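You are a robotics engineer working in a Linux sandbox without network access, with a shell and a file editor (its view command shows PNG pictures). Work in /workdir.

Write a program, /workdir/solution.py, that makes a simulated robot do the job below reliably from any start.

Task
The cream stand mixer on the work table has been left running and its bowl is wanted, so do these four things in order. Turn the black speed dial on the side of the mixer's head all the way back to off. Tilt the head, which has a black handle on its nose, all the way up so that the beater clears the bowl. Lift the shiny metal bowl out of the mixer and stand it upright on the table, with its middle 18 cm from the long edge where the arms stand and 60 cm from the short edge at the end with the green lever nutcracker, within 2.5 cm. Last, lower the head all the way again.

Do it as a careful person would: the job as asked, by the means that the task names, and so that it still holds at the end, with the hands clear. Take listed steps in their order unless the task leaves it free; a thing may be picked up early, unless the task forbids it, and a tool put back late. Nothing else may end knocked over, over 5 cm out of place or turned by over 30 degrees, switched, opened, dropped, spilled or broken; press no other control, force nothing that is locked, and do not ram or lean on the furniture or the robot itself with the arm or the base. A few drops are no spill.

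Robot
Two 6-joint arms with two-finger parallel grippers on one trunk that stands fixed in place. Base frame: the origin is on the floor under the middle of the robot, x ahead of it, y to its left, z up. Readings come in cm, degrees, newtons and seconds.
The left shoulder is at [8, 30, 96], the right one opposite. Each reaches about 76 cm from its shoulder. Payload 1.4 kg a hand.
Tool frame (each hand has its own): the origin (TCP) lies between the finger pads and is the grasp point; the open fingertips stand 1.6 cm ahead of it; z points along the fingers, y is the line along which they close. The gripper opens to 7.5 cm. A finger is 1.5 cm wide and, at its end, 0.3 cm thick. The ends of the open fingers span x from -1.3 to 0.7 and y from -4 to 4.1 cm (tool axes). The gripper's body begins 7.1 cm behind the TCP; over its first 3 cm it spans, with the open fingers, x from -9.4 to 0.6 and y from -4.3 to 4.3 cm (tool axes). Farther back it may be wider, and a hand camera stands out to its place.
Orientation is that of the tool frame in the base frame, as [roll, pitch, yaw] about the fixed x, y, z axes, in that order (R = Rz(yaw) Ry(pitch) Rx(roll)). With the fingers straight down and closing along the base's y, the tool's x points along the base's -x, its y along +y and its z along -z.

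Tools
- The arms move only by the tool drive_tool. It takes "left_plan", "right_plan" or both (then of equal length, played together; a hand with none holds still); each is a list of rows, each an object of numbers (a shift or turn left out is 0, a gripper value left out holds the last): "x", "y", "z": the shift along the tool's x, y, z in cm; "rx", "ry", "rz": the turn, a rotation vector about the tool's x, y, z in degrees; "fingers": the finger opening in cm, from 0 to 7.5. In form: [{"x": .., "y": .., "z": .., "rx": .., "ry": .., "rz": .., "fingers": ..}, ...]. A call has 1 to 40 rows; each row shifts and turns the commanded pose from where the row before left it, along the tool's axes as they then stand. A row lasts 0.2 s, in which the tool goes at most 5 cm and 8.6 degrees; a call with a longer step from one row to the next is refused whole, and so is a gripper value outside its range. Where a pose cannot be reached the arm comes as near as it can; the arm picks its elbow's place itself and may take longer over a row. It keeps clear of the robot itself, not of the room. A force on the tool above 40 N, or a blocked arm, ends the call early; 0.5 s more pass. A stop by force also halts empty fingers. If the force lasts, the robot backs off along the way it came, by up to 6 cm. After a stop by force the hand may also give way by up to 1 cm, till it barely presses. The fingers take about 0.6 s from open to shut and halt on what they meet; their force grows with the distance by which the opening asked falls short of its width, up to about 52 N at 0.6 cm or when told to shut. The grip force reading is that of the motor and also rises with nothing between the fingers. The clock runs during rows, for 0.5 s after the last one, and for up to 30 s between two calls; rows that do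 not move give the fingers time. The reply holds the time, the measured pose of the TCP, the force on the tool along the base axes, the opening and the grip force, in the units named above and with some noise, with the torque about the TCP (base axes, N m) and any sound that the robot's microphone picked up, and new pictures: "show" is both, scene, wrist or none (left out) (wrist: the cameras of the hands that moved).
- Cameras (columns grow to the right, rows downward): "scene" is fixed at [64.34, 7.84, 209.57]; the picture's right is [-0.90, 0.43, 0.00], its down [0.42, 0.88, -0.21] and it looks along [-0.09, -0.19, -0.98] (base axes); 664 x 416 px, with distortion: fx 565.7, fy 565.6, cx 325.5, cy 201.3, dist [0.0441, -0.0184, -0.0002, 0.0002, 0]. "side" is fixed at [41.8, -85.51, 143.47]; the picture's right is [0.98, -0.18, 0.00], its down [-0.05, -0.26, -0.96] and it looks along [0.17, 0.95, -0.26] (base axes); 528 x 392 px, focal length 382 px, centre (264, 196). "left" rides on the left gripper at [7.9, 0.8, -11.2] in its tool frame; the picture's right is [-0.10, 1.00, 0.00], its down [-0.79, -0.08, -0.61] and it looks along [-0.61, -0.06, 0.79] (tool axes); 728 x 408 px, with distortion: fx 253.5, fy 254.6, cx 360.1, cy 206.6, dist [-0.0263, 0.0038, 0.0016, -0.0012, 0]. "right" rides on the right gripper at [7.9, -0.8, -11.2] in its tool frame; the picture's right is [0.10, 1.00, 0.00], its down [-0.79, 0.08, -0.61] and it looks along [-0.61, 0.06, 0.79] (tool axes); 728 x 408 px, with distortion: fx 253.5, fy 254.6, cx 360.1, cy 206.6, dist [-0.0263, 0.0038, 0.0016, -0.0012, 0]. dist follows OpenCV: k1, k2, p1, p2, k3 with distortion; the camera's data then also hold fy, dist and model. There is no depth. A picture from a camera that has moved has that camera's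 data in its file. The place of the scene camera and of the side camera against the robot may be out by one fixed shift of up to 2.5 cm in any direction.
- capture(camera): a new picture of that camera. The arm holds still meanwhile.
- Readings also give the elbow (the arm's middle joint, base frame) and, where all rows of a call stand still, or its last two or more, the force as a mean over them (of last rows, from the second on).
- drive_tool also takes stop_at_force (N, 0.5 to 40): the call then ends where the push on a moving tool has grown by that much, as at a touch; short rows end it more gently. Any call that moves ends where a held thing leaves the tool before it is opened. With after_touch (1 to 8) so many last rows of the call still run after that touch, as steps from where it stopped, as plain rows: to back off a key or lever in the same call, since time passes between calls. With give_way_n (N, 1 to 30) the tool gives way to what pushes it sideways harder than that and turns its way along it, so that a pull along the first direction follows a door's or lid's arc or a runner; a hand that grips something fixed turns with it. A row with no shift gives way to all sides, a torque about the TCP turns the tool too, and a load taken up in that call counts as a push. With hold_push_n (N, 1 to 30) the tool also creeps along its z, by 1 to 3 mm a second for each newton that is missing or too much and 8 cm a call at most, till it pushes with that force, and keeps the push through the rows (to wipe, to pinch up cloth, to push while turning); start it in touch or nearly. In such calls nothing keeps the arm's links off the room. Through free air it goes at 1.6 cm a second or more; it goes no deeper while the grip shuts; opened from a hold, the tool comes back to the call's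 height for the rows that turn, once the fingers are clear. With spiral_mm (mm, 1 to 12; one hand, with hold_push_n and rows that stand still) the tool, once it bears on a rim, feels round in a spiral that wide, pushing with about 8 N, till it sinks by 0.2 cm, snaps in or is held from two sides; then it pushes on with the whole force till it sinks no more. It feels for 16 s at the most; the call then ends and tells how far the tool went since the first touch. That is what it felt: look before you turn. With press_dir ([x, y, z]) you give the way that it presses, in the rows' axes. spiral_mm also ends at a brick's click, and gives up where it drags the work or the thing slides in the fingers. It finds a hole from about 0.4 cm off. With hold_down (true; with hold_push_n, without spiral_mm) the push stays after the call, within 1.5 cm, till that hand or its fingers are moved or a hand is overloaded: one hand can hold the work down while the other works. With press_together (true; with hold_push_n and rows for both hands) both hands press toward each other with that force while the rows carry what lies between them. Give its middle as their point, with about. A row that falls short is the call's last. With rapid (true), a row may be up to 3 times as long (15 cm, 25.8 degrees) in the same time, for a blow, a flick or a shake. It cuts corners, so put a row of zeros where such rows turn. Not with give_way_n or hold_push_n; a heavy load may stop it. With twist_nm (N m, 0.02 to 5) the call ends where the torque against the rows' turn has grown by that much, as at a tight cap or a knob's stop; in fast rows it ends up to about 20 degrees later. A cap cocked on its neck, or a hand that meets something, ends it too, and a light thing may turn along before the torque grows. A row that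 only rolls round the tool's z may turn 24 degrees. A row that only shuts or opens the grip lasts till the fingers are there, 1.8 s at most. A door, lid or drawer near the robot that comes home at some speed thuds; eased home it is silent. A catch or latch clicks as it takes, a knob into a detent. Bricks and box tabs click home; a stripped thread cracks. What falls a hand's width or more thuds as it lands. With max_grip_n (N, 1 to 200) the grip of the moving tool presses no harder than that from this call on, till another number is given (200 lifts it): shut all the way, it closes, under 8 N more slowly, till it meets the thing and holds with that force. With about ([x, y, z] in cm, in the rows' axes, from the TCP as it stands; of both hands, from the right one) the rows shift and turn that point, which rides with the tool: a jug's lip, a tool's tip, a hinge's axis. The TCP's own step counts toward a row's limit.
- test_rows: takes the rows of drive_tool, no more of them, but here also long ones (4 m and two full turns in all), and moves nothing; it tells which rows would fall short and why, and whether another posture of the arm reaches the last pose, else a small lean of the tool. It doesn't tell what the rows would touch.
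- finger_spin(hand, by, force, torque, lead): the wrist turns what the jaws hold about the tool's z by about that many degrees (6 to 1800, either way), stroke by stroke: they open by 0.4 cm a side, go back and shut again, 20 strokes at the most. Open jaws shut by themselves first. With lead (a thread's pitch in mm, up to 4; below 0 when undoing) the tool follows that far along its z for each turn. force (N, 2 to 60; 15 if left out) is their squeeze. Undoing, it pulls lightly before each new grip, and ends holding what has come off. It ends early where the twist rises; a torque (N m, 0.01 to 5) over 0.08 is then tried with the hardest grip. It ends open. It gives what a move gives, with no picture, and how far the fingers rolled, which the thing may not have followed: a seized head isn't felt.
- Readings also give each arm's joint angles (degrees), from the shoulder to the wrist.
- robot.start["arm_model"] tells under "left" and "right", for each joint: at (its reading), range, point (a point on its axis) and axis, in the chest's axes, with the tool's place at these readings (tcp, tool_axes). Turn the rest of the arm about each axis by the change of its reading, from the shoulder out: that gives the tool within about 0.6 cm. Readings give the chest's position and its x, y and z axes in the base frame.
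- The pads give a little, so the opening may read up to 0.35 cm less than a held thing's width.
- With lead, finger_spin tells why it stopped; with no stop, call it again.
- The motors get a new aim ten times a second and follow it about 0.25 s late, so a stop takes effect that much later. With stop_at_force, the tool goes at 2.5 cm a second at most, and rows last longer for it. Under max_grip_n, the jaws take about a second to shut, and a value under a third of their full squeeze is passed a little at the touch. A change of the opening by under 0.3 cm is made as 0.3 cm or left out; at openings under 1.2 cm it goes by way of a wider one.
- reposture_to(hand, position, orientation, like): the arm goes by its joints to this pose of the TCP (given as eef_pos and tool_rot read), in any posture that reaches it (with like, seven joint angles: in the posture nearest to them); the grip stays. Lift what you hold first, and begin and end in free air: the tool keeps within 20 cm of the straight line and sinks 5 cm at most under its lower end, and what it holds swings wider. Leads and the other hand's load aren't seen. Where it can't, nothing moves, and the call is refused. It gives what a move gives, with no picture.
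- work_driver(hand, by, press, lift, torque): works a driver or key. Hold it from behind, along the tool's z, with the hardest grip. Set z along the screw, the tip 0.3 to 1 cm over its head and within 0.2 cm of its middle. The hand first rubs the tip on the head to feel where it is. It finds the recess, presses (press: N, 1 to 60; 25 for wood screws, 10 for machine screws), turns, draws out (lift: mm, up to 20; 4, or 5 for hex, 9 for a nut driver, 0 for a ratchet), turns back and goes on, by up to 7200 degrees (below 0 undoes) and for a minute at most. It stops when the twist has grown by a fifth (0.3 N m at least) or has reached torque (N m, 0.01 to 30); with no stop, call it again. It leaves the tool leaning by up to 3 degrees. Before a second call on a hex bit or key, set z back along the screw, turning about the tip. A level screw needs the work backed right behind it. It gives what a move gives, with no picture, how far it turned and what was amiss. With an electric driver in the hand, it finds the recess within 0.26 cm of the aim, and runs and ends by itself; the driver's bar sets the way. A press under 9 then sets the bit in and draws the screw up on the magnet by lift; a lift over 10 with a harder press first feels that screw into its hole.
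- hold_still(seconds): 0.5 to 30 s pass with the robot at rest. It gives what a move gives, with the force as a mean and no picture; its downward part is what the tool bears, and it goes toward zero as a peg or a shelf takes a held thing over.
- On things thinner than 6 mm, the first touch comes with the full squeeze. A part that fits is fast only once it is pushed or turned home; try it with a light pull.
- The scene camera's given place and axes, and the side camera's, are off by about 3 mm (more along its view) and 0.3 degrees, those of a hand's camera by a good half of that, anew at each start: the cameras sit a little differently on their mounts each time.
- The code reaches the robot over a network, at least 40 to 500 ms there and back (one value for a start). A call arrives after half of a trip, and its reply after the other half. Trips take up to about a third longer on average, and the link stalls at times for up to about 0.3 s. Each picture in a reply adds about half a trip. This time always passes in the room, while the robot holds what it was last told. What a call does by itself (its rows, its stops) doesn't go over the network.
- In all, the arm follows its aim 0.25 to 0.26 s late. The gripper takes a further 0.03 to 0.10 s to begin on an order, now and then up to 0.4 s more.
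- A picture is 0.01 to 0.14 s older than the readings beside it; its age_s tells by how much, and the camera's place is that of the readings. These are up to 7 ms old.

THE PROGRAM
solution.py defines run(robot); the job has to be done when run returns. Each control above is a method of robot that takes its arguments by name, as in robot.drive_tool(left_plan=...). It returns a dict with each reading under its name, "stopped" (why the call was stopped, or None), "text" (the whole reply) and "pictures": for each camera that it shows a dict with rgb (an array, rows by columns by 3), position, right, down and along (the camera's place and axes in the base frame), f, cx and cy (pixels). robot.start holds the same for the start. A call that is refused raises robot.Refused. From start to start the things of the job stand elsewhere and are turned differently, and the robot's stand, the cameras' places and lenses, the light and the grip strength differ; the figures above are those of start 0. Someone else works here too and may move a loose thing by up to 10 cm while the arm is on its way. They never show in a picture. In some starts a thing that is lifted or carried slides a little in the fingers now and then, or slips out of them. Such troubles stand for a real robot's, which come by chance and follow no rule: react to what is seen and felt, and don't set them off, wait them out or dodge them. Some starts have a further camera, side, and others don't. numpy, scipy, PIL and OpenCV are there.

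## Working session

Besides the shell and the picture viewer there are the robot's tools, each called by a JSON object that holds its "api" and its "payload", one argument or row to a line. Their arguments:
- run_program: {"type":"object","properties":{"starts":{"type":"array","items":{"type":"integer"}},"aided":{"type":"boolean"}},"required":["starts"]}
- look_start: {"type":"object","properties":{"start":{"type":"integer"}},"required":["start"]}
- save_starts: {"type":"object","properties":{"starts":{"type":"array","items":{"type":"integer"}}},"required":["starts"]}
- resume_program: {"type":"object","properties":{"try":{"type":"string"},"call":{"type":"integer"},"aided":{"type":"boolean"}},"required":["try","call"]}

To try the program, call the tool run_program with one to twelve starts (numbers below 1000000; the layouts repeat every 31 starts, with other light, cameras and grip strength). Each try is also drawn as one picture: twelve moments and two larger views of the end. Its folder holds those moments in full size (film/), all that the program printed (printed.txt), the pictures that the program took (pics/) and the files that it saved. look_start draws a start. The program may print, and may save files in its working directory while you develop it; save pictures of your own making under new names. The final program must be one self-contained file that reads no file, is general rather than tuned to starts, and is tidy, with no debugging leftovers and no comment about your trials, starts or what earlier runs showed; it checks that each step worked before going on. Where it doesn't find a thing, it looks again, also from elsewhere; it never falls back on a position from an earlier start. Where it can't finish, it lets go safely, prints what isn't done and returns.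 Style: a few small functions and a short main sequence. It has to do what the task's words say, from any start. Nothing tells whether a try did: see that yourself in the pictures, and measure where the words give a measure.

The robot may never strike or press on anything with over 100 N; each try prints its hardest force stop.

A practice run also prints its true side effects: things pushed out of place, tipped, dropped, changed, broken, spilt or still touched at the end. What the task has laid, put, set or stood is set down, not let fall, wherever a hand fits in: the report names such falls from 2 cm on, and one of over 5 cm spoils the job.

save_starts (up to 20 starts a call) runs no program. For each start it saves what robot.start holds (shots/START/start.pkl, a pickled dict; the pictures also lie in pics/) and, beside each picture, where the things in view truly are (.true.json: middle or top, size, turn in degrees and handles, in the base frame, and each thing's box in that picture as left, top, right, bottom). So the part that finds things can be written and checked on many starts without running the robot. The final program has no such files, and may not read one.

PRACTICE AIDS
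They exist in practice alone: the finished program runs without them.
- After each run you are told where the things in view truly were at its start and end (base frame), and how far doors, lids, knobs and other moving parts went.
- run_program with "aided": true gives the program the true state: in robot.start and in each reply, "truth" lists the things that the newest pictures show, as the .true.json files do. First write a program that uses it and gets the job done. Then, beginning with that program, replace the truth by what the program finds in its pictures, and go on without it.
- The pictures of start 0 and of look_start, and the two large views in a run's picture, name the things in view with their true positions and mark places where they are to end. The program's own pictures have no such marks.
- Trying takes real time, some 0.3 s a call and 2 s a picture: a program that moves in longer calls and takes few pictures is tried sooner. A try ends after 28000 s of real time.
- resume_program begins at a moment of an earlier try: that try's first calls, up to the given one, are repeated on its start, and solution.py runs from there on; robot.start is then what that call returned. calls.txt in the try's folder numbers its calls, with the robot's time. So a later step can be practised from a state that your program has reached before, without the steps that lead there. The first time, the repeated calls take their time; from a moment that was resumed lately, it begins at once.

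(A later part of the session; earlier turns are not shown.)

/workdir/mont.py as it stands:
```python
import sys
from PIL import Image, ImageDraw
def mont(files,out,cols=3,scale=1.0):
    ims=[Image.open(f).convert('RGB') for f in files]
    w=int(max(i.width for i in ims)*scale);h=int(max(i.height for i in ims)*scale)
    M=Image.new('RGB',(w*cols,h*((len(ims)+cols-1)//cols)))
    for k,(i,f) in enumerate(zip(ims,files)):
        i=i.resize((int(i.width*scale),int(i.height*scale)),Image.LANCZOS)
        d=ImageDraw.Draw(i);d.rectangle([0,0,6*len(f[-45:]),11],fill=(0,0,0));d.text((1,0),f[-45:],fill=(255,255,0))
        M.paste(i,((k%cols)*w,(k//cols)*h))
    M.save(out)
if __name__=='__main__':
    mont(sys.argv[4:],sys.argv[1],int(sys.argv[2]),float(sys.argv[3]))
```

View /workdir/tmp/m.png

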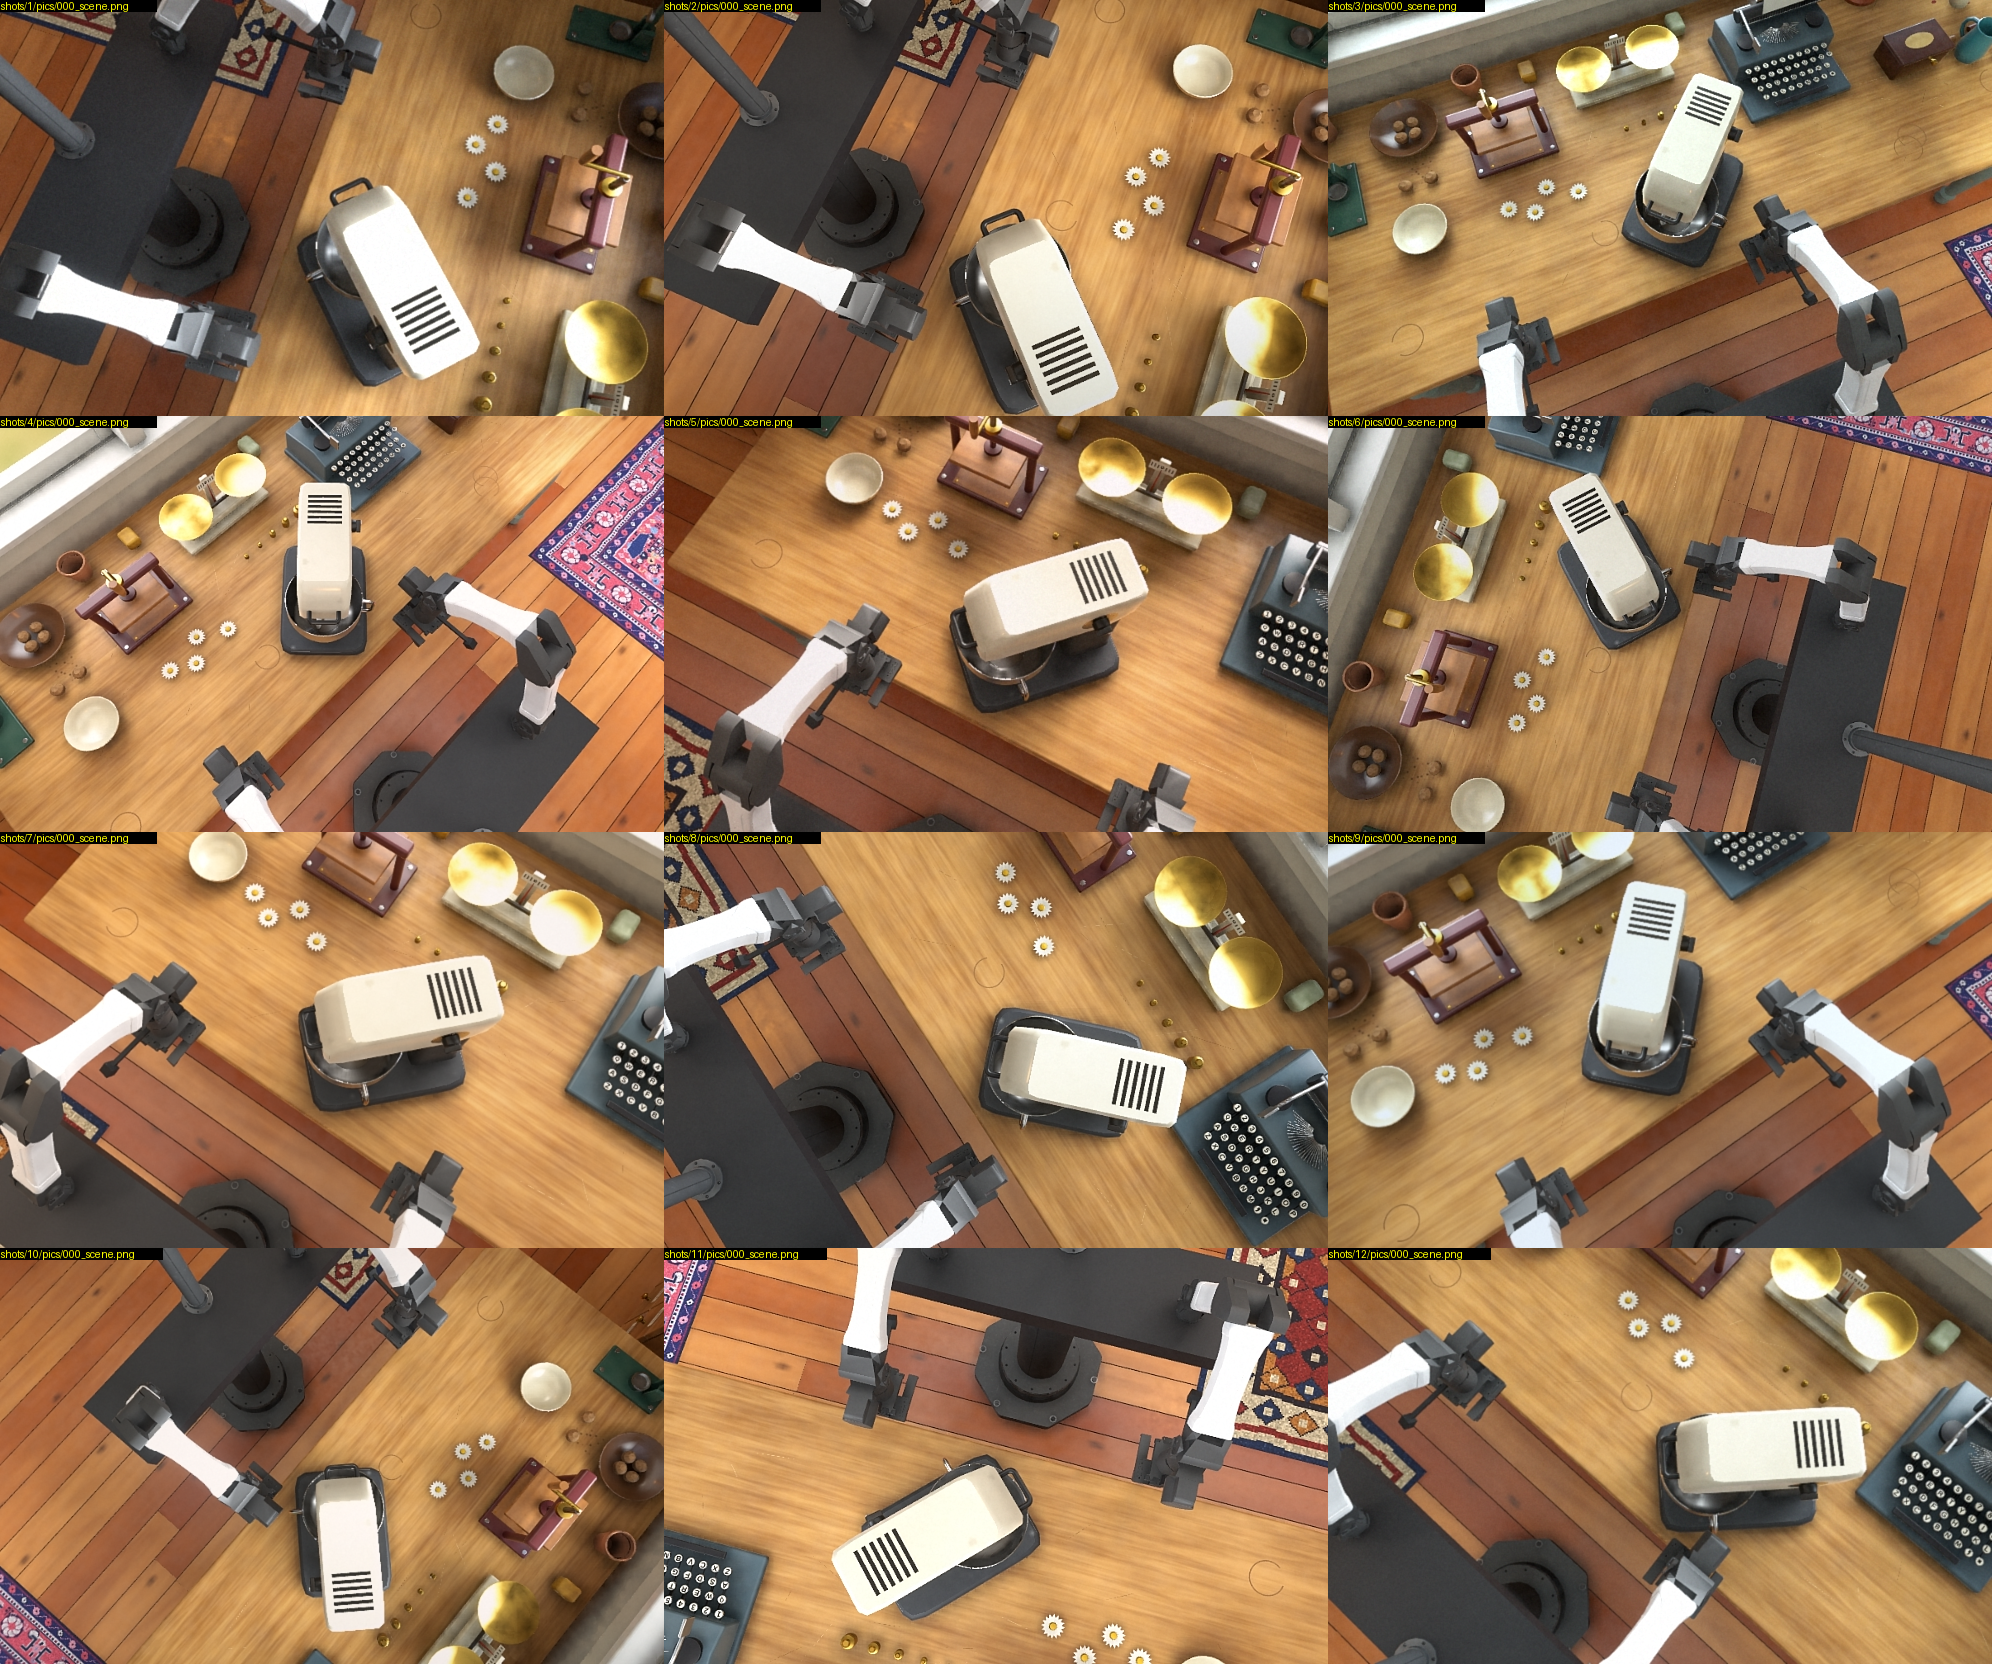

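View /workdir/tmp/m2.png

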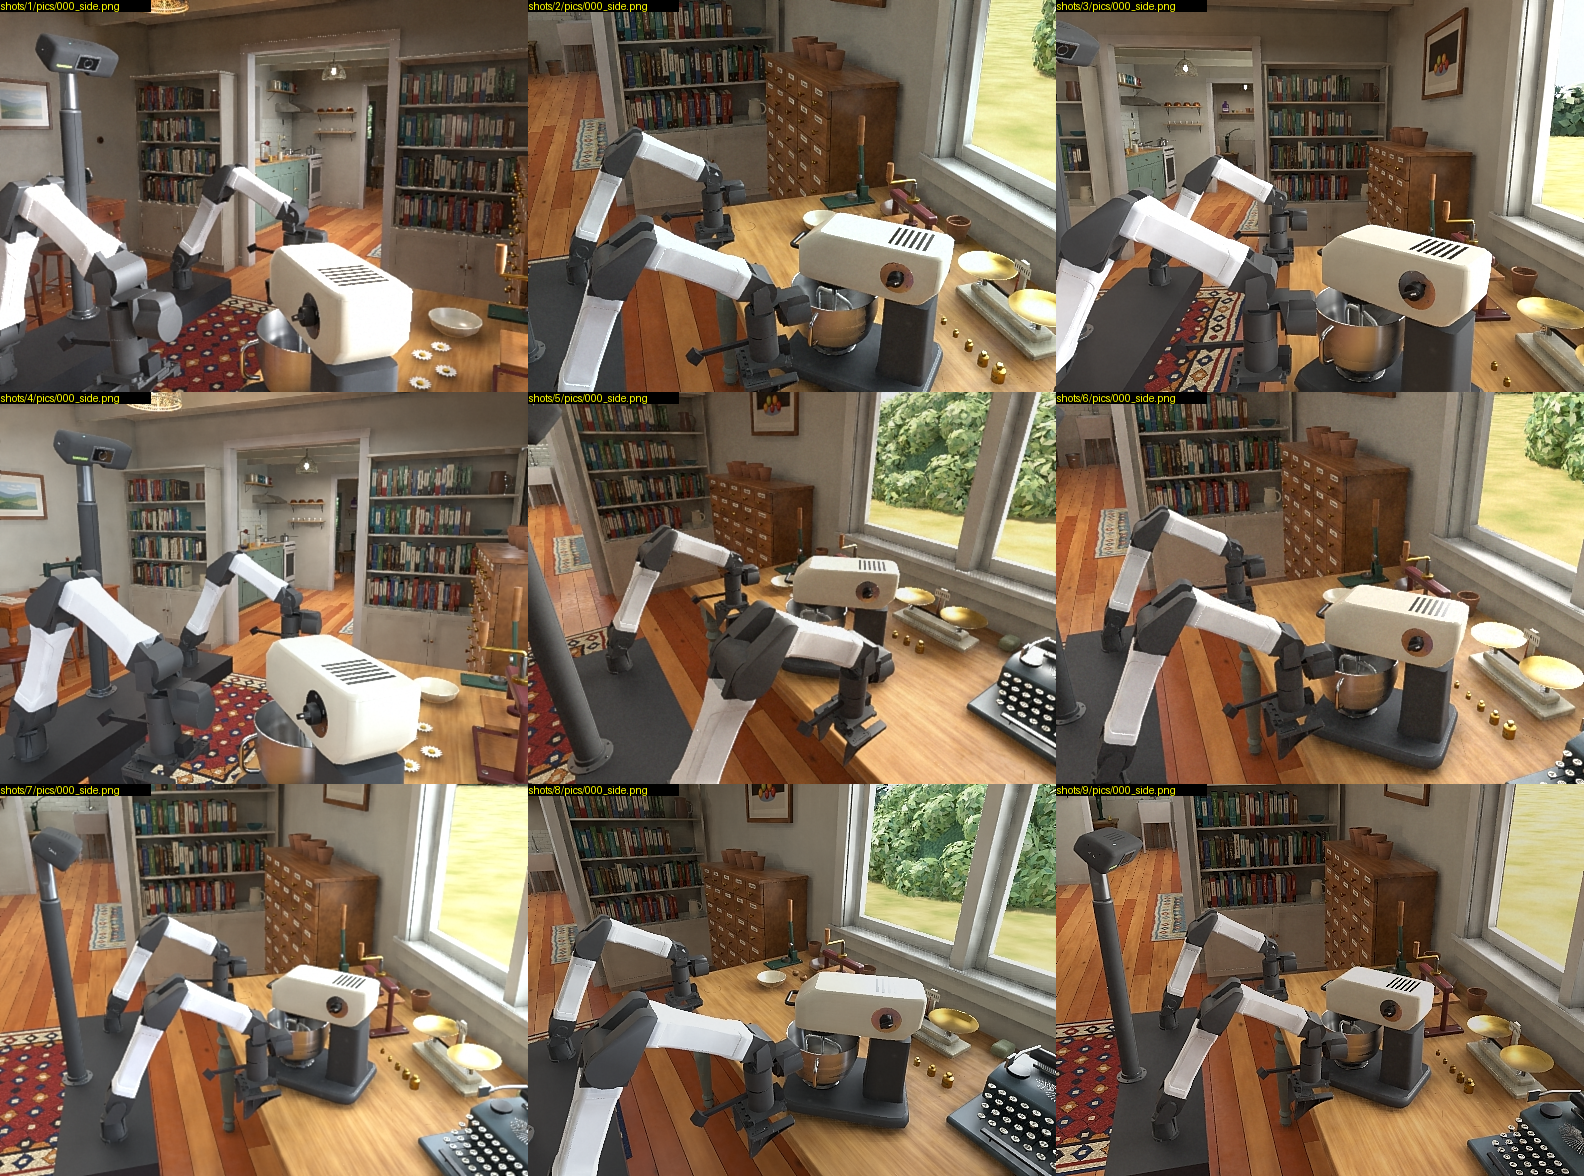

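```bash
cd /workdir; python3 -c "
from PIL import Image
a=Image.open('shots/3/pics/000_side.png').crop((240,210,460,392)).resize((880,728),Image.LANCZOS)
b=Image.open('shots/2/pics/000_scene.png').crop((260,190,480,416)).resize((709,728),Image.LANCZOS)
M=Image.new('RGB',(1589,728));M.paste(a,(0,0));M.paste(b,(880,0));M.save('tmp/m.png')"
cat > kin.py <<'E'
import numpy as np, pickle
from scipy.spatial.transform import Rotation as Rot
from scipy.optimize import least_squares
class Kin:
    def __init__(s,m,chest=(0,0,96)):
        s.at=np.array(m['at']);s.rng=np.array(m['range']);s.pt=np.array(m['point'])+chest;s.ax=np.array(m['axis'])
        s.tcp=np.array(m['tcp'])+chest;s.R=np.array(m['tool_axes']).T
        s.free=[0,1,3,4,5,6]
    def fk(s,q,pts=False):
        R=np.eye(3);t=np.zeros(3);P=[]
        for i in s.free:
            P.append(R@s.pt[i]+t)
            r=Rot.from_rotvec(s.ax[i]/np.linalg.norm(s.ax[i])*np.radians(q[i]-s.at[i])).as_matrix()
            t=t+R@(s.pt[i]-r@s.pt[i]);R=R@r
        if pts: return R@s.tcp+t,R@s.R,np.array(P)
        return R@s.tcp+t,R@s.R
    def ik(s,p,R,q0=None):
        q0=s.at.copy() if q0 is None else np.array(q0,float)
        def f(x):
            q=q0.copy();q[s.free]=x;pp,RR=s.fk(q)
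            return np.r_[pp-p,30*Rot.from_matrix(RR.T@R).as_rotvec()]
        lo,hi=s.rng[s.free].T
        r=least_squares(f,np.clip(q0[s.free],lo+.1,hi-.1),bounds=(lo,hi))
        q=q0.copy();q[s.free]=r.x
        return q,np.linalg.norm(r.fun)
def frame(z,x):
    z=np.array(z,float);z/=np.linalg.norm(z);x=np.array(x,float);x=x-z*(x@z);x/=np.linalg.norm(x)
    return np.c_[x,np.cross(z,x),z]
def aim(yaw,pitch,roll=0):
    "z heads along yaw, pitch below the horizontal; roll 0: camera underneath"
    R=Rot.from_euler('ZY',[yaw,pitch],degrees=True).as_matrix()@frame([1,0,0],[0,0,-1])
    return R@Rot.from_euler('z',roll,degrees=True).as_matrix()
d=pickle.load(open('/workdir/shots/0/start.pkl','rb'))
K={h:Kin(d['arm_model'][h]) for h in('left','right')}
E
python3 -c "
from kin import *
np.set_printoptions(precision=1,suppress=True,linewidth=150)
print(K['left'].fk(K['left'].at,True))
for y in (-37.9,-28.8,-8.5):
  for back in (15,8,0):
    for pitch in (0,20):
      R=aim(45,pitch,0);p=np.array([69.9,y,108.8])-back*R[:,2]
      print('dial',y,back,pitch,*K['right'].ik(p,R))
n=np.array([-.707,.707,0])
for y in (-36.2,-27.1,-6.8):
  for a in (0,25,50):
    v=Rot.from_rotvec(np.radians(a)*np.array([.707,.707,0])).apply(30*n+[0,0,5.6])
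    p=np.array([78.5,y,103.2])+v
    for pitch in (-20,0,a):
      print('handle',y,a,pitch,p,*K['left'].ik(p,aim(-45,pitch,90)),*K['left'].ik(p,aim(-45,pitch,-90)))
"
```

```text
(array([39.8, 29.8, 88.5]), array([[-1.,  0.,  0.],
       [ 0.,  1., -0.],
       [-0., -0., -1.]]), array([[  6. ,  30. ,  91.9],
       [  8. ,  30. ,  96. ],
       [ 19.9,  29.9, 119.6],
       [ 44.1,  29.8, 112.5],
       [ 48. ,  29.8, 105.2],
       [ 44.1,  29.8, 101.6]]))
dial -37.9 15 0 [-36.1  39.9   0.   70.7 -20.7   8.9   0. ] 3.858176146936011e-14
dial -37.9 15 20 [-32.   53.5   0.   13.8  67.7  23.9 -44.4] 3.7500172941728325
dial -37.9 8 0 [-28.6  44.1   0.   63.7 -17.8  16.4   0. ] 6.872220720306035e-11
dial -37.9 8 20 [-25.3  57.    0.   13.8  57.7  28.3 -36.5] 3.030400348671489
dial -37.9 0 0 [-20.7  53.2   0.   47.4 -10.6  24.3   0. ] 2.8137665568586933e-12
dial -37.9 0 20 [-18.2  61.5   0.   13.8  46.1  33.9 -28.4] 3.254707768546699
dial -28.8 15 0 [-27.   28.7   0.   88.6 -27.4  18.    0. ] 6.676080956796691e-11
dial -28.8 15 20 [-23.1  50.9   0.   13.8  68.6  29.4 -39.5] 0.38233398782645783
dial -28.8 8 0 [-19.2  34.6   0.   79.4 -24.1  25.8   0. ] 2.6641540555756245e-14
dial -28.8 8 20 [-16.2  55.1   0.   13.8  57.4  34.7 -31.3] 0.32569280545371754
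dial -28.8 0 0 [-11.5  44.8   0.   62.4 -17.2  33.5   0. ] 8.713289282898887e-13
dial -28.8 0 20 [ -9.2  60.5   0.   13.8  45.2  40.8 -23.7] 1.333891454646474
dial -8.5 15 0 [ -1.2  18.1   0.  104.  -32.   43.8   0. ] 5.152983677532562e-12
dial -8.5 15 20 [  2.   25.    0.   62.4  29.1  50.2 -17.7] 1.685680972674385e-14
dial -8.5 8 0 [  5.   28.8   0.   88.5 -27.3  50.    0. ] 1.3190632831237577e-12
dial -8.5 8 20 [  7.3  37.9   0.   48.2  28.6  54.9 -14.8] 2.3771913551781382e-11
dial -8.5 0 0 [ 10.6  44.4   0.   63.1 -17.5  55.6  -0. ] 5.3854257055940906e-14
dial -8.5 0 20 [ 12.1  61.3   0.   13.8  37.   59.6 -11.9] 1.0391549260701218
handle -36.2 0 -20 [ 57.3 -15.  108.8] [ 44.9  52.7   0.   77.9 -60.6  90.  -90. ] 1.7588834691868762e-13 [ 35.4  54.4   0.   74.7 -59.4  81.   93.3] 2.3717925893172866e-11
handle -36.2 0 0 [ 57.3 -15.  108.8] [ 44.9  42.2   0.   77.  -29.3  89.9 -90. ] 1.7466414086428662e-10 [ 35.2  44.    0.   73.9 -27.9  80.2  90. ] 2.5549316794340575e-14
handle -36.2 0 0 [ 57.3 -15.  108.8] [ 44.9  42.2   0.   77.  -29.3  89.9 -90. ] 1.7466414086428662e-10 [ 35.2  44.    0.   73.9 -27.9  80.2  90. ] 2.5549316794340575e-14
handle -36.2 25 -20 [ 60.9 -18.6 121. ] [ 44.9  66.7   0.   22.6 -19.3  90.  -90. ] 1.1595227575131426e-12 [ 36.3  71.3   0.   13.7 -15.2  82.   93. ] 0.4722247099129074
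handle -36.2 25 0 [ 60.9 -18.6 121. ] [ 44.8  62.6   0.   13.7  12.6  89.5 -90.2] 1.6629066069350846 [36.3 63.   0.  13.7 11.9 82.1 90.5] 2.2099368358319587
handle -36.2 25 25 [ 60.9 -18.6 121. ] [ 44.7  56.4   0.   13.7  37.4  88.8 -91.4] 7.492423610713333 [36.8 56.7  0.  13.7 36.8 84.1 88.9] 7.93421192831675
handle -36.2 50 -20 [ 67.9 -25.6 129.8] [ 44.3  66.7   0.   13.7 -11.3  86.7 -89.9] 12.10101238681107 [ 38.5  66.9   0.   13.7 -11.4  87.8  92.4] 12.5141458773155
handle -36.2 50 0 [ 67.9 -25.6 129.8] [ 44.3  61.8   0.   13.7   7.3  86.7 -91.1] 13.773961034472821 [38.4 62.   0.  13.7  7.  87.4 91.9] 14.16035102869473
handle -36.2 50 50 [ 67.9 -25.6 129.8] [ 44.6  53.9   0.   13.7  45.1  88.2 -94.9] 25.530654572479005 [38.5 54.1  0.  13.7 44.7 87.8 91.7] 25.846523988083995
handle -27.1 0 -20 [ 57.3  -5.9 108.8] [ 37.   41.4   0.   99.6 -71.1  82.5 -87.2] 5.341047277398785e-14 [ 26.6  45.1   0.   92.8 -68.9  72.8  96.5] 6.99637697653896e-13
handle -27.1 0 0 [ 57.3  -5.9 108.8] [ 36.8  29.5   0.   98.  -37.5  81.8 -90. ] 2.061661874300274e-11 [ 26.2  33.7   0.   91.4 -35.1  71.2  90. ] 4.887079552036938e-11
handle -27.1 0 0 [ 57.3  -5.9 108.8] [ 36.8  29.5   0.   98.  -37.5  81.8 -90. ] 2.061661874300274e-11 [ 26.2  33.7   0.   91.4 -35.1  71.2  90. ] 4.887079552036938e-11
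handle -27.1 25 -20 [ 60.9  -9.5 121. ] [ 37.8  41.8   0.   68.6 -40.6  83.2 -87.5] 4.788222459472681e-14 [ 28.4  47.    0.   59.8 -37.6  74.4  95.8] 4.670030092110022e-13
handle -27.1 25 0 [ 60.9  -9.5 121. ] [ 37.6  38.2   0.   55.9  -4.1  82.6 -90. ] 6.140390338685661e-13 [28.1 44.9  0.  44.5  0.6 73.1 90. ] 5.571286317622266e-14
handle -27.1 25 25 [ 60.9  -9.5 121. ] [ 37.8  51.9   0.   13.7  45.8  83.3 -93.3] 3.4572923728507465 [28.8 53.1  0.  13.7 44.  76.4 85.2] 4.631711136651623
handle -27.1 50 -20 [ 67.9 -16.5 129.8] [ 38.7  64.4   0.   13.7  -9.1  83.1 -87.9] 6.636698200516035 [31.8 65.   0.  13.7 -9.8 80.9 94.9] 7.817769734849523
handle -27.1 50 0 [ 67.9 -16.5 129.8] [ 38.5  58.4   0.   13.7  12.2  82.5 -90.3] 8.811273450083803 [31.6 59.1  0.  13.7 11.1 80.3 92.3] 9.873568506099089
handle -27.1 50 50 [ 67.9 -16.5 129.8] [ 39.2  50.5   0.   13.7  51.8  85.5 -97.1] 21.63236416914839 [32.4 50.9  0.  13.7 50.7 83.4 88.2] 22.47057299439768
handle -6.8 0 -20 [ 57.3  14.4 108.8] [ 11.6  28.5   0.  124.3 -86.3  58.9 -77.3] 7.024160317493852e-14 [  1.9  37.8   0.  108.5 -82.8  50.  107.8] 1.8908734325803904e-11
handle -6.8 0 0 [ 57.3  14.4 108.8] [ 10.8  13.2   0.  121.4 -44.5  55.8 -90. ] 9.12229734339127e-14 [  1.   23.9   0.  106.5 -40.4  46.   90. ] 4.6529715089132087e-14
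handle -6.8 0 0 [ 57.3  14.4 108.8] [ 10.8  13.2   0.  121.4 -44.5  55.8 -90. ] 9.12229734339127e-14 [  1.   23.9   0.  106.5 -40.4  46.   90. ] 4.6529715089132087e-14
handle -6.8 25 -20 [ 60.9  10.8 121. ] [ 15.5  21.4   0.  101.2 -55.3  62.4 -79. ] 5.226430512464159e-14 [  6.2  32.3   0.   85.6 -53.   53.9 105.4] 1.039548859694842e-14
handle -6.8 25 0 [ 60.9  10.8 121. ] [ 14.8  15.    0.   90.  -15.   59.8 -90. ] 2.3291277844751817e-10 [  5.4  26.8   0.   73.7 -10.6  50.4  90. ] 2.48032713439409e-14
handle -6.8 25 25 [ 60.9  10.8 121. ] [  15.9   27.3    0.    48.1   42.7   63.8 -103.2] 3.058114983768253e-14 [ 6.7 47.9  0.  13.7 57.4 56.1 72.7] 1.185533739283695
handle -6.8 50 -20 [ 67.9   3.8 129.8] [ 20.9  42.    0.   48.6 -22.3  67.5 -81.3] 4.2929767346007656e-14 [ 12.8  61.6   0.   13.7  -8.7  60.7 102.3] 1.142663599323476
handle -6.8 50 0 [ 67.9   3.8 129.8] [ 20.5  50.8   0.   13.7  24.4  65.7 -89.7] 1.1795109269151407 [12.5 54.   0.  13.7 18.7 59.7 92.4] 4.016945415751903
handle -6.8 50 50 [ 67.9   3.8 129.8] [  23.3   43.6    0.    13.7   65.8   76.3 -105.6] 15.612500700537828 [15.3 45.3  0.  13.7 62.5 71.8 77.2] 17.827561940249364
```

View /workdir/tmp/m.png

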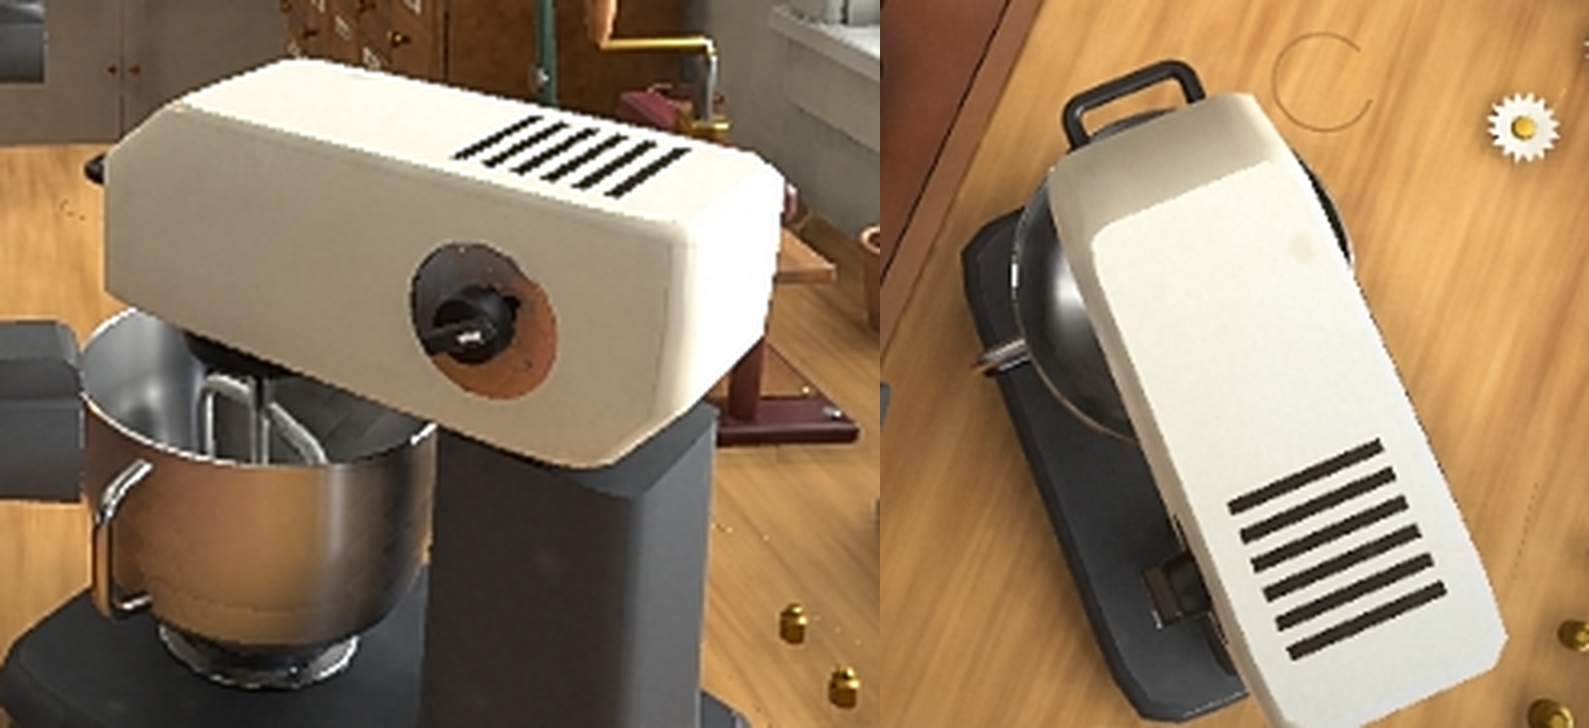

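```bash
cd /workdir; cat > lib0.py <<'E'
import numpy as np, pickle
from scipy.spatial.transform import Rotation as Rot
np.set_printoptions(precision=2,suppress=True,linewidth=170)
def aim(yaw,pitch,roll=0):
    return Rot.from_euler('ZYZ',[yaw,pitch+90,roll],degrees=True).as_matrix()
LOG=[]
class Arm:
    def __init__(s,robot,hand):
        s.robot=robot;s.hand=hand;s.last=robot.start;s.p,s.R=s.pose()
    def pose(s):
        return np.array(s.last[s.hand+'_eef_pos']),Rot.from_euler('xyz',s.last[s.hand+'_tool_rot'],degrees=True).as_matrix()
    def rows(s,poses,step=4,turn=8):
        out=[];p0,R0=s.p,s.R
        for p,R in poses:
            v=Rot.from_matrix(R0.T@R).as_rotvec()
            n=int(max(1,np.ceil(np.linalg.norm(p-p0)/step),np.ceil(np.degrees(np.linalg.norm(v))/turn)))
            for i in range(n):
                Ri=R0@Rot.from_rotvec(v*i/n).as_matrix()
                out.append(dict(zip(['x','y','z','rx','ry','rz'],map(float,np.r_[Ri.T@(p-p0)/n,np.degrees(v)/n]))))
            p0,R0=p,R
        return out
    def go(s,p,R,**k): return s.path([(np.array(p,float),R)],**k)
    def path(s,poses,step=4,turn=8,fingers=None,tag='',**k):
        rows=s.rows(poses,step,turn)
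        if fingers is not None: rows[0]['fingers']=fingers
        for i in range(0,len(rows),40):
            s.drive(rows[i:i+40],**k)
        s.p,s.R=poses[-1]
        s.report(tag)
        return s.last
    def drive(s,rows,**k):
        s.last=s.robot.drive_tool(**{s.hand+'_plan':rows},**k)
        return s.last
    def grip(s,w,**k):
        s.drive([{'fingers':w},{},{}],**k);s.report('grip')
    def report(s,tag):
        p,R=s.pose();r=s.last;h=s.hand
        print(tag,h[0],'t',r['t'],'cmd',s.p,'err',p-s.p,Rot.from_matrix(R@s.R.T).as_rotvec(degrees=True),'F',r[h+'_force'],r[h+'_wrist_torque'],'w',r[h+'_gripper_width'],r[h+'_gripper_force'],'q',r[h+'_joint angles'],r['stopped'],[l for l in r['text'].split('\n') if not l.startswith(('left','right','chest','t:'))])
    def snap(s,tag='',cam=None):
        r=s.robot.capture(camera=cam or s.hand);LOG.append((tag,cam or s.hand,r,s.last));pickle.dump(LOG,open('log.pkl','wb'));return r
def truth(r): return {t['name']:t for t in r['truth']}
E
cat > body.py <<'E'
def run(robot):
    T=truth(robot.start)
    Rr=Arm(robot,'right');L=Arm(robot,'left')
    d=np.array(T['stand mixer speed dial']['centre']);h=np.array(T['stand mixer head']['handles'][0]);bh=np.array(T['mixer bowl']['handles'][0])
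    a=np.array([.7071,.7071,0]);n=np.array([-.7071,.7071,0]);up=np.array([0,0,1.])
    Rr.go([38,-36,97],aim(0,60))
    Rr.go(bh-20*a+6*up,aim(40,30));r=Rr.snap();print(r.keys(),r['text'])
    Rr.go(bh-10*a+3*up,aim(45,20));Rr.snap()
    Rr.go(bh-4*a+2*up,aim(45,10));Rr.snap()
    Rr.go(bh-10*a+3*up,aim(45,20))
    Rr.go(d-15*a,aim(45,10));Rr.snap()
    Rr.go(d-6*a,aim(45,0));Rr.snap()
    Rr.go(d-6*a,aim(45,0,-90));Rr.snap();Rr.snap(cam='scene');Rr.snap(cam='side')
    Rr.go(d-15*a,aim(45,0,-90));Rr.snap()
    Rr.go(h-20*a,aim(30,0,-90));Rr.snap()
    Rr.go(h-[12,0,0],aim(0,0,-90));Rr.snap()
    Rr.go(bh-[9,0,-2],aim(0,10,-90));Rr.snap()
    Rr.go([42,-35,125],aim(10,20,-90));Rr.snap()
    L.go([38,30,105],aim(0,50));L.snap()
    L.go([38,30,120],aim(0,40));L.snap()
    L.go([36,45,120],aim(30,40));L.snap()
    L.go(h+20*n,aim(-45,20));L.snap()
    L.go(h+6*n,aim(-45,10));L.snap();L.snap(cam='scene');L.snap(cam='side')
    print(robot.test_rows(left_plan=[{'z':40}])['text'])
E
cat lib0.py body.py > solution.py
```

```text
(no output)
```

{"api": "run_program", "payload": {
  "starts": [0],
  "aided": true
}}

```text
start 0: the program ran to its end; ended at 37 s after 39 calls; force stops 0; side effects: none; picture: runs/003_start0/film.png
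truly, at the start (base frame, cm): stand mixer speed dial middle [69.9, -28.8, 108.8], turned to 60.0 degrees (shut 0.0, open 120.0); stand mixer head middle [69.8, -18.3, 108.6], turned to -0.0 degrees (shut 0.0, open 50.0); mixer bowl middle [62.8, -13.9, 91.6], turned -135.0 degrees; work table top [90.0, -45.0, 80.0], turned -90.0 degrees; stand mixer beater middle [64.1, -12.7, 93.1], turned to 2952.6 degrees (shut 0.0, open 180.0); stand mixer middle [69.0, -17.6, 91.2], turned -135.0 degrees; daisy head middle [80.5, 21.9, 80.7], turned -50.0 degrees; daisy head middle [84.0, 28.4, 80.7], turned -90.0 degrees
truly, at the end (base frame, cm): stand mixer speed dial middle [69.9, -28.8, 108.8], turned to 60.0 degrees (shut 0.0, open 120.0); stand mixer head middle [69.8, -18.3, 108.6], turned to -0.0 degrees (shut 0.0, open 50.0); mixer bowl middle [62.8, -13.9, 91.6], turned -135.0 degrees; work table top [90.0, -45.0, 80.0], turned -90.0 degrees; stand mixer beater middle [64.1, -12.6, 93.1], turned to 16434.6 degrees (shut 0.0, open 180.0); stand mixer middle [69.0, -17.6, 91.2], turned -135.0 degrees; daisy head middle [82.0, 8.9, 80.7], turned 30.0 degrees; daisy head middle [80.5, 21.9, 80.7], turned -50.0 degrees
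truly, parts that move: stand mixer speed dial turns from 0 (shut) to 120 (open) degrees: 60 at the start, 60 to 60 on the way, 60 at the end; stand mixer head turns from 0 (shut) to 50 (open) degrees: -0 at the start, -0 to -0 on the way, -0 at the end; stand mixer beater turns from 0 (shut) to 180 (open) degrees: 2952.6 at the start, 2952.6 to 16434.6 on the way, 16434.6 at the end; typewriter Z key slides from 0 (shut) to 12 (open) mm: -0 at the start, -0 to -0 on the way, -0 at the end; typewriter A key slides from 0 (shut) to 12 (open) mm: -0 at the start, -0 to -0 on the way, -0 at the end
 59.29 -39.41 108.8 ] err [-0.09  0.11  0.12] [-0.57 -0.47 -0.04] F [-8.4, 6.1, -3.6] [-0.07, -0.07, -0.03] w 7.49 0.0 q [-25.7, 29.4, 0.0, 72.9, 15.7, 21.9, -27.0] None []
 r t 11.7 cmd [ 65.66 -33.04 108.8 ] err [-0.33  0.09  0.71] [-0.22 -0.77 -0.  ] F [-2.7, 1.0, 2.3] [-0.04, 0.06, 0.05] w 7.49 0.0 q [-17.2, 35.7, 0.0, 76.6, -23.1, 27.8, 0.0] None []
 r t 15.0 cmd [ 65.66 -33.04 108.8 ] err [ 0.1  -0.2  -0.16] [ 0.28  0.42 -0.1 ] F [2.0, -0.6, 0.6] [0.06, 0.09, 0.02] w 7.49 0.1 q [-14.8, 31.4, 0.0, 95.2, -36.4, 30.3, -89.7] None []
 r t 17.1 cmd [ 59.29 -39.41 108.8 ] err [ 0.3  -0.1  -0.56] [ 0.07  0.35 -0.3 ] F [5.9, -2.2, 0.5] [0.01, 0.06, -0.05] w 7.49 0.1 q [-25.1, 24.4, 0.0, 106.8, -40.5, 20.3, -90.4] None []
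 r t 19.6 cmd [ 43.16 -20.04 108.8 ] err [ 0.18 -0.05  0.1 ] [ 0.41 -0.11 -0.  ] F [2.4, -1.2, -1.9] [0.09, -0.11, 0.07] w 7.49 0.0 q [14.6, -23.3, 0.0, 154.0, -41.1, 74.6, -89.6] None []
 r t 21.4 cmd [ 45.3  -5.9 108.8] err [-0.2  -0.19 -0.05] [0.3 0.2 0.1] F [-3.3, -5.1, -0.5] [0.02, 0.04, 0.04] w 7.49 0.1 q [51.5, 11.2, 0.0, 123.7, -44.6, 141.5, -89.5] None []
 r t 23.5 cmd [ 45.9 -21.8  96. ] err [-0.04  0.18  0.35] [-0.1 -0.5  0.1] F [1.3, 0.8, -0.6] [-0.06, 0.02, -0.01] w 7.49 0.1 q [28.5, 9.4, 0.0, 153.0, -61.6, 118.0, -85.0] None []
 r t 26.2 cmd [ 42. -35. 125.] err [-0.05  0.   -0.22] [ 0.03 -0.2  -0.1 ] F [-1.8, 2.4, -5.7] [-0.03, -0.08, -0.09] w 7.49 0.0 q [-9.6, -23.5, 0.0, 96.6, 37.8, 71.7, -96.8] None []
 l t 28.2 cmd [ 38.  30. 105.] err [ 0.13 -0.09  0.08] [ 0.08  0.2  -0.14] F [1.8, -0.9, 0.7] [0.05, -0.03, 0.02] w 7.49 0.0 q [0.2, -14.5, 0.0, 107.3, 47.4, 90.0, 0.0] None []
 l t 29.9 cmd [ 38.  30. 120.] err [ 0.05  0.07 -0.08] [ 0.06 -0.2  -0.02] F [0.5, -0.9, 1.4] [0.04, 0.04, 0.05] w 7.49 0.1 q [-0.1, -9.8, 0.0, 72.2, 67.4, 89.9, -0.2] None []
 l t 31.7 cmd [ 36.  45. 120.] err [-0.02 -0.18 -0.19] [ 0.07  0.27 -0.67] F [-3.1, -0.9, -4.7] [0.0, -0.03, -0.07] w 7.49 0.2 q [-24.9, -6.8, 0.0, 69.8, 67.3, 93.5, 2.7] None []
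 l t 34.6 cmd [ 43.16   8.24 108.8 ] err [-0.06  0.31  0.05] [0.04 0.24 0.42] F [-1.7, 0.2, -0.1] [0.11, 0.12, 0.08] w 7.49 0.1 q [23.1, -10.2, 0.0, 115.1, 6.7, 69.8, -7.6] None []
 l t 36.4 cmd [ 53.06  -1.66 108.8 ] err [-0.16  0.31  0.01] [0.34 0.08 0.08] F [1.0, -0.4, 0.9] [0.14, 0.07, 0.03] w 7.49 0.1 q [29.6, 15.5, 0.0, 97.3, -12.1, 74.9, -3.0] None []
left hand would fall short: row 1 (row 1: the arm is stretched; short by 23.3 cm and 0.0 degrees; no clear posture reaches the last pose from here)
```

```bash
cd /workdir; ls runs/003_start0 runs/003_start0/pics | head -70 | tr '\n' ' '; head -c 2500 runs/003_start0/printed.txt; python3 mont.py tmp/m.png 3 0.9 runs/003_start0/pics/*right.png; python3 mont.py tmp/m2.png 3 0.9 runs/003_start0/pics/*left.png
```

```text
runs/003_start0: calls.txt film film.png log.pkl pics printed.txt solution.py  runs/003_start0/pics: 000_left.json 000_left.png 000_right.json 000_right.png 000_scene.json 000_scene.png 000_side.json 000_side.png 003_right.json 003_right.png 006_right.json 006_right.png 008_right.json 008_right.png 011_right.json 011_right.png 014_right.json 014_right.png 016_right.json 016_right.png 017_scene.json 017_scene.png 018_side.json 018_side.png 020_right.json 020_right.png 022_right.json 022_right.png 025_right.json 025_right.png 027_right.json 027_right.png 029_right.json 029_right.png 032_left.json 032_left.png 034_left.json 034_left.png 037_left.json 037_left.png 039_left.json 039_left.png 041_left.json 041_left.png 042_scene.json 042_scene.png 043_side.json 043_side.png  r t 1.7 cmd [ 38. -36.  97.] err [ 0.1  -0.03  0.07] [ 0.   0.3 -0.2] F [5.1, 0.0, 2.9] [-0.01, 0.05, -0.12] w 7.49 0.1 q [-12.3, -5.3, 0.0, 113.9, 42.2, 84.1, -10.5] None []
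 r t 3.8 cmd [ 40.76 -35.94 100.  ] err [-0.13  0.08 -0.15] [-0.14  0.01 -0.37] F [-2.3, 4.7, -3.2] [-0.09, -0.02, -0.08] w 7.49 0.1 q [-28.4, -4.9, 0.0, 118.0, 33.9, 36.7, -51.2] None []
dict_keys(['stopped', 'text', 'taken', 'truth', 'pictures']) taken
 r t 5.4 cmd [ 47.83 -28.87  97.  ] err [-0.04 -0.12  0.45] [-0.34 -0.2  -0.03] F [-3.3, -0.1, 0.5] [0.01, 0.04, 0.03] w 7.49 0.0 q [-15.7, 4.7, 0.0, 123.9, -2.0, 35.2, -31.7] None []
 r t 6.7 cmd [ 52.07 -24.63  96.  ] err [ 0.12 -0.11  0.44] [-0.1  -0.54  0.04] F [0.7, -0.9, 2.2] [0.01, 0.04, 0.02] w 7.49 0.2 q [-9.3, 15.0, 0.0, 127.6, -36.3, 36.8, -13.7] None []
 r t 8.3 cmd [ 47.83 -28.87  97.  ] err [-0.15  0.11 -0.56] [0.2  0.89 0.06] F [4.0, -1.5, -1.4] [0.05, 0.08, 0.05] w 7.49 0.0 q [-15.4, 5.8, 0.0, 124.8, -3.3, 35.2, -31.1] None []
 r t 10.1 cmd [ 59.29 -39.41 108.8 ] err [-0.09  0.11  0.12] [-0.57 -0.47 -0.04] F [-8.4, 6.1, -3.6] [-0.07, -0.07, -0.03] w 7.49 0.0 q [-25.7, 29.4, 0.0, 72.9, 15.7, 21.9, -27.0] None []
 r t 11.7 cmd [ 65.66 -33.04 108.8 ] err [-0.33  0.09  0.71] [-0.22 -0.77 -0.  ] F [-2.7, 1.0, 2.3] [-0.04, 0.06, 0.05] w 7.49 0.0 q [-17.2, 35.7, 0.0, 76.6, -23.1, 27.8, 0.0] None []
 r t 15.0 cmd [ 65.66 -33.04 108.8 ] err [ 0.1  -0.2  -0.16] [ 0.28  0.42 -0.1 ] F [2.0, -0.6, 0.6] [0.06, 0.09, 0.02] w 7.49 0.1 q [-14.8, 31.4, 0.0, 95.2, -36.4, 30.3, -89.7] None []
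 r t 17.1 cmd [ 59.29 -39.41 108.8 ] err [ 0.3  -0.1  -0.56] [ 0.07  0.35 -0.3 ] F [5.9, -2.2, 0.5] [0.01, 0.06, -0.05] w 7.49 0.1 q [-25.1, 24.4, 0.0, 106.8, -40.5, 20.3, -90.4] None []
 r t 19.6 cmd [ 43.16 -20.04 108.8 ] err [ 0.18 -0.05  0.1 ] [ 0.41 -0.11 -0.  ] F [2.4, -1.2, -1.9] [0.09, -0.11, 0.07] w 7.49 0.0 q [14.6, -23.3, 0.0, 154.0, -41.1, 74.6, -89.6] None []
 r t 21.4 cmd [ 45.3  -5.9 108.8] err [-0.2  -0.19 -0.05] [0.3 0.2 0.1] F [-3.3, -5.1, -0.5] [0.02, 0.04, 0.04] w 7.49 0.1 q [51.5, 11.2, 0.0, 123.7, -44.6, 141.5, -89.5] None []
 r t 23.5 cmd [ 45.9 -21.8  96. ] err [-0.04  0.18  0.35] [-0.1 -0.5  0.1] F [1.3, 0.8, -0.6] [-0.06, 0.02, -0.01] w 7.49 0.1 q [28.5, 9.4, 0.0, 153.0, -61.6, 118.0, -85.0] None []
 r t 26.2 cmd [ 42. -35. 125.] err [-0.05  0.   -0.22] [ 0.03 -0.2  -0.1 ] F [-1.8, 2.4, -5.7] [-0.03, -0.08, -0.09] w 7.49 0.0 q [-9.6, -23.5, 0.0, 96.6, 37.8, 71.7, -96.8] None []
 l t 28.2 cmd [ 38.  30. 105.] err [ 0.13 -0.0
```

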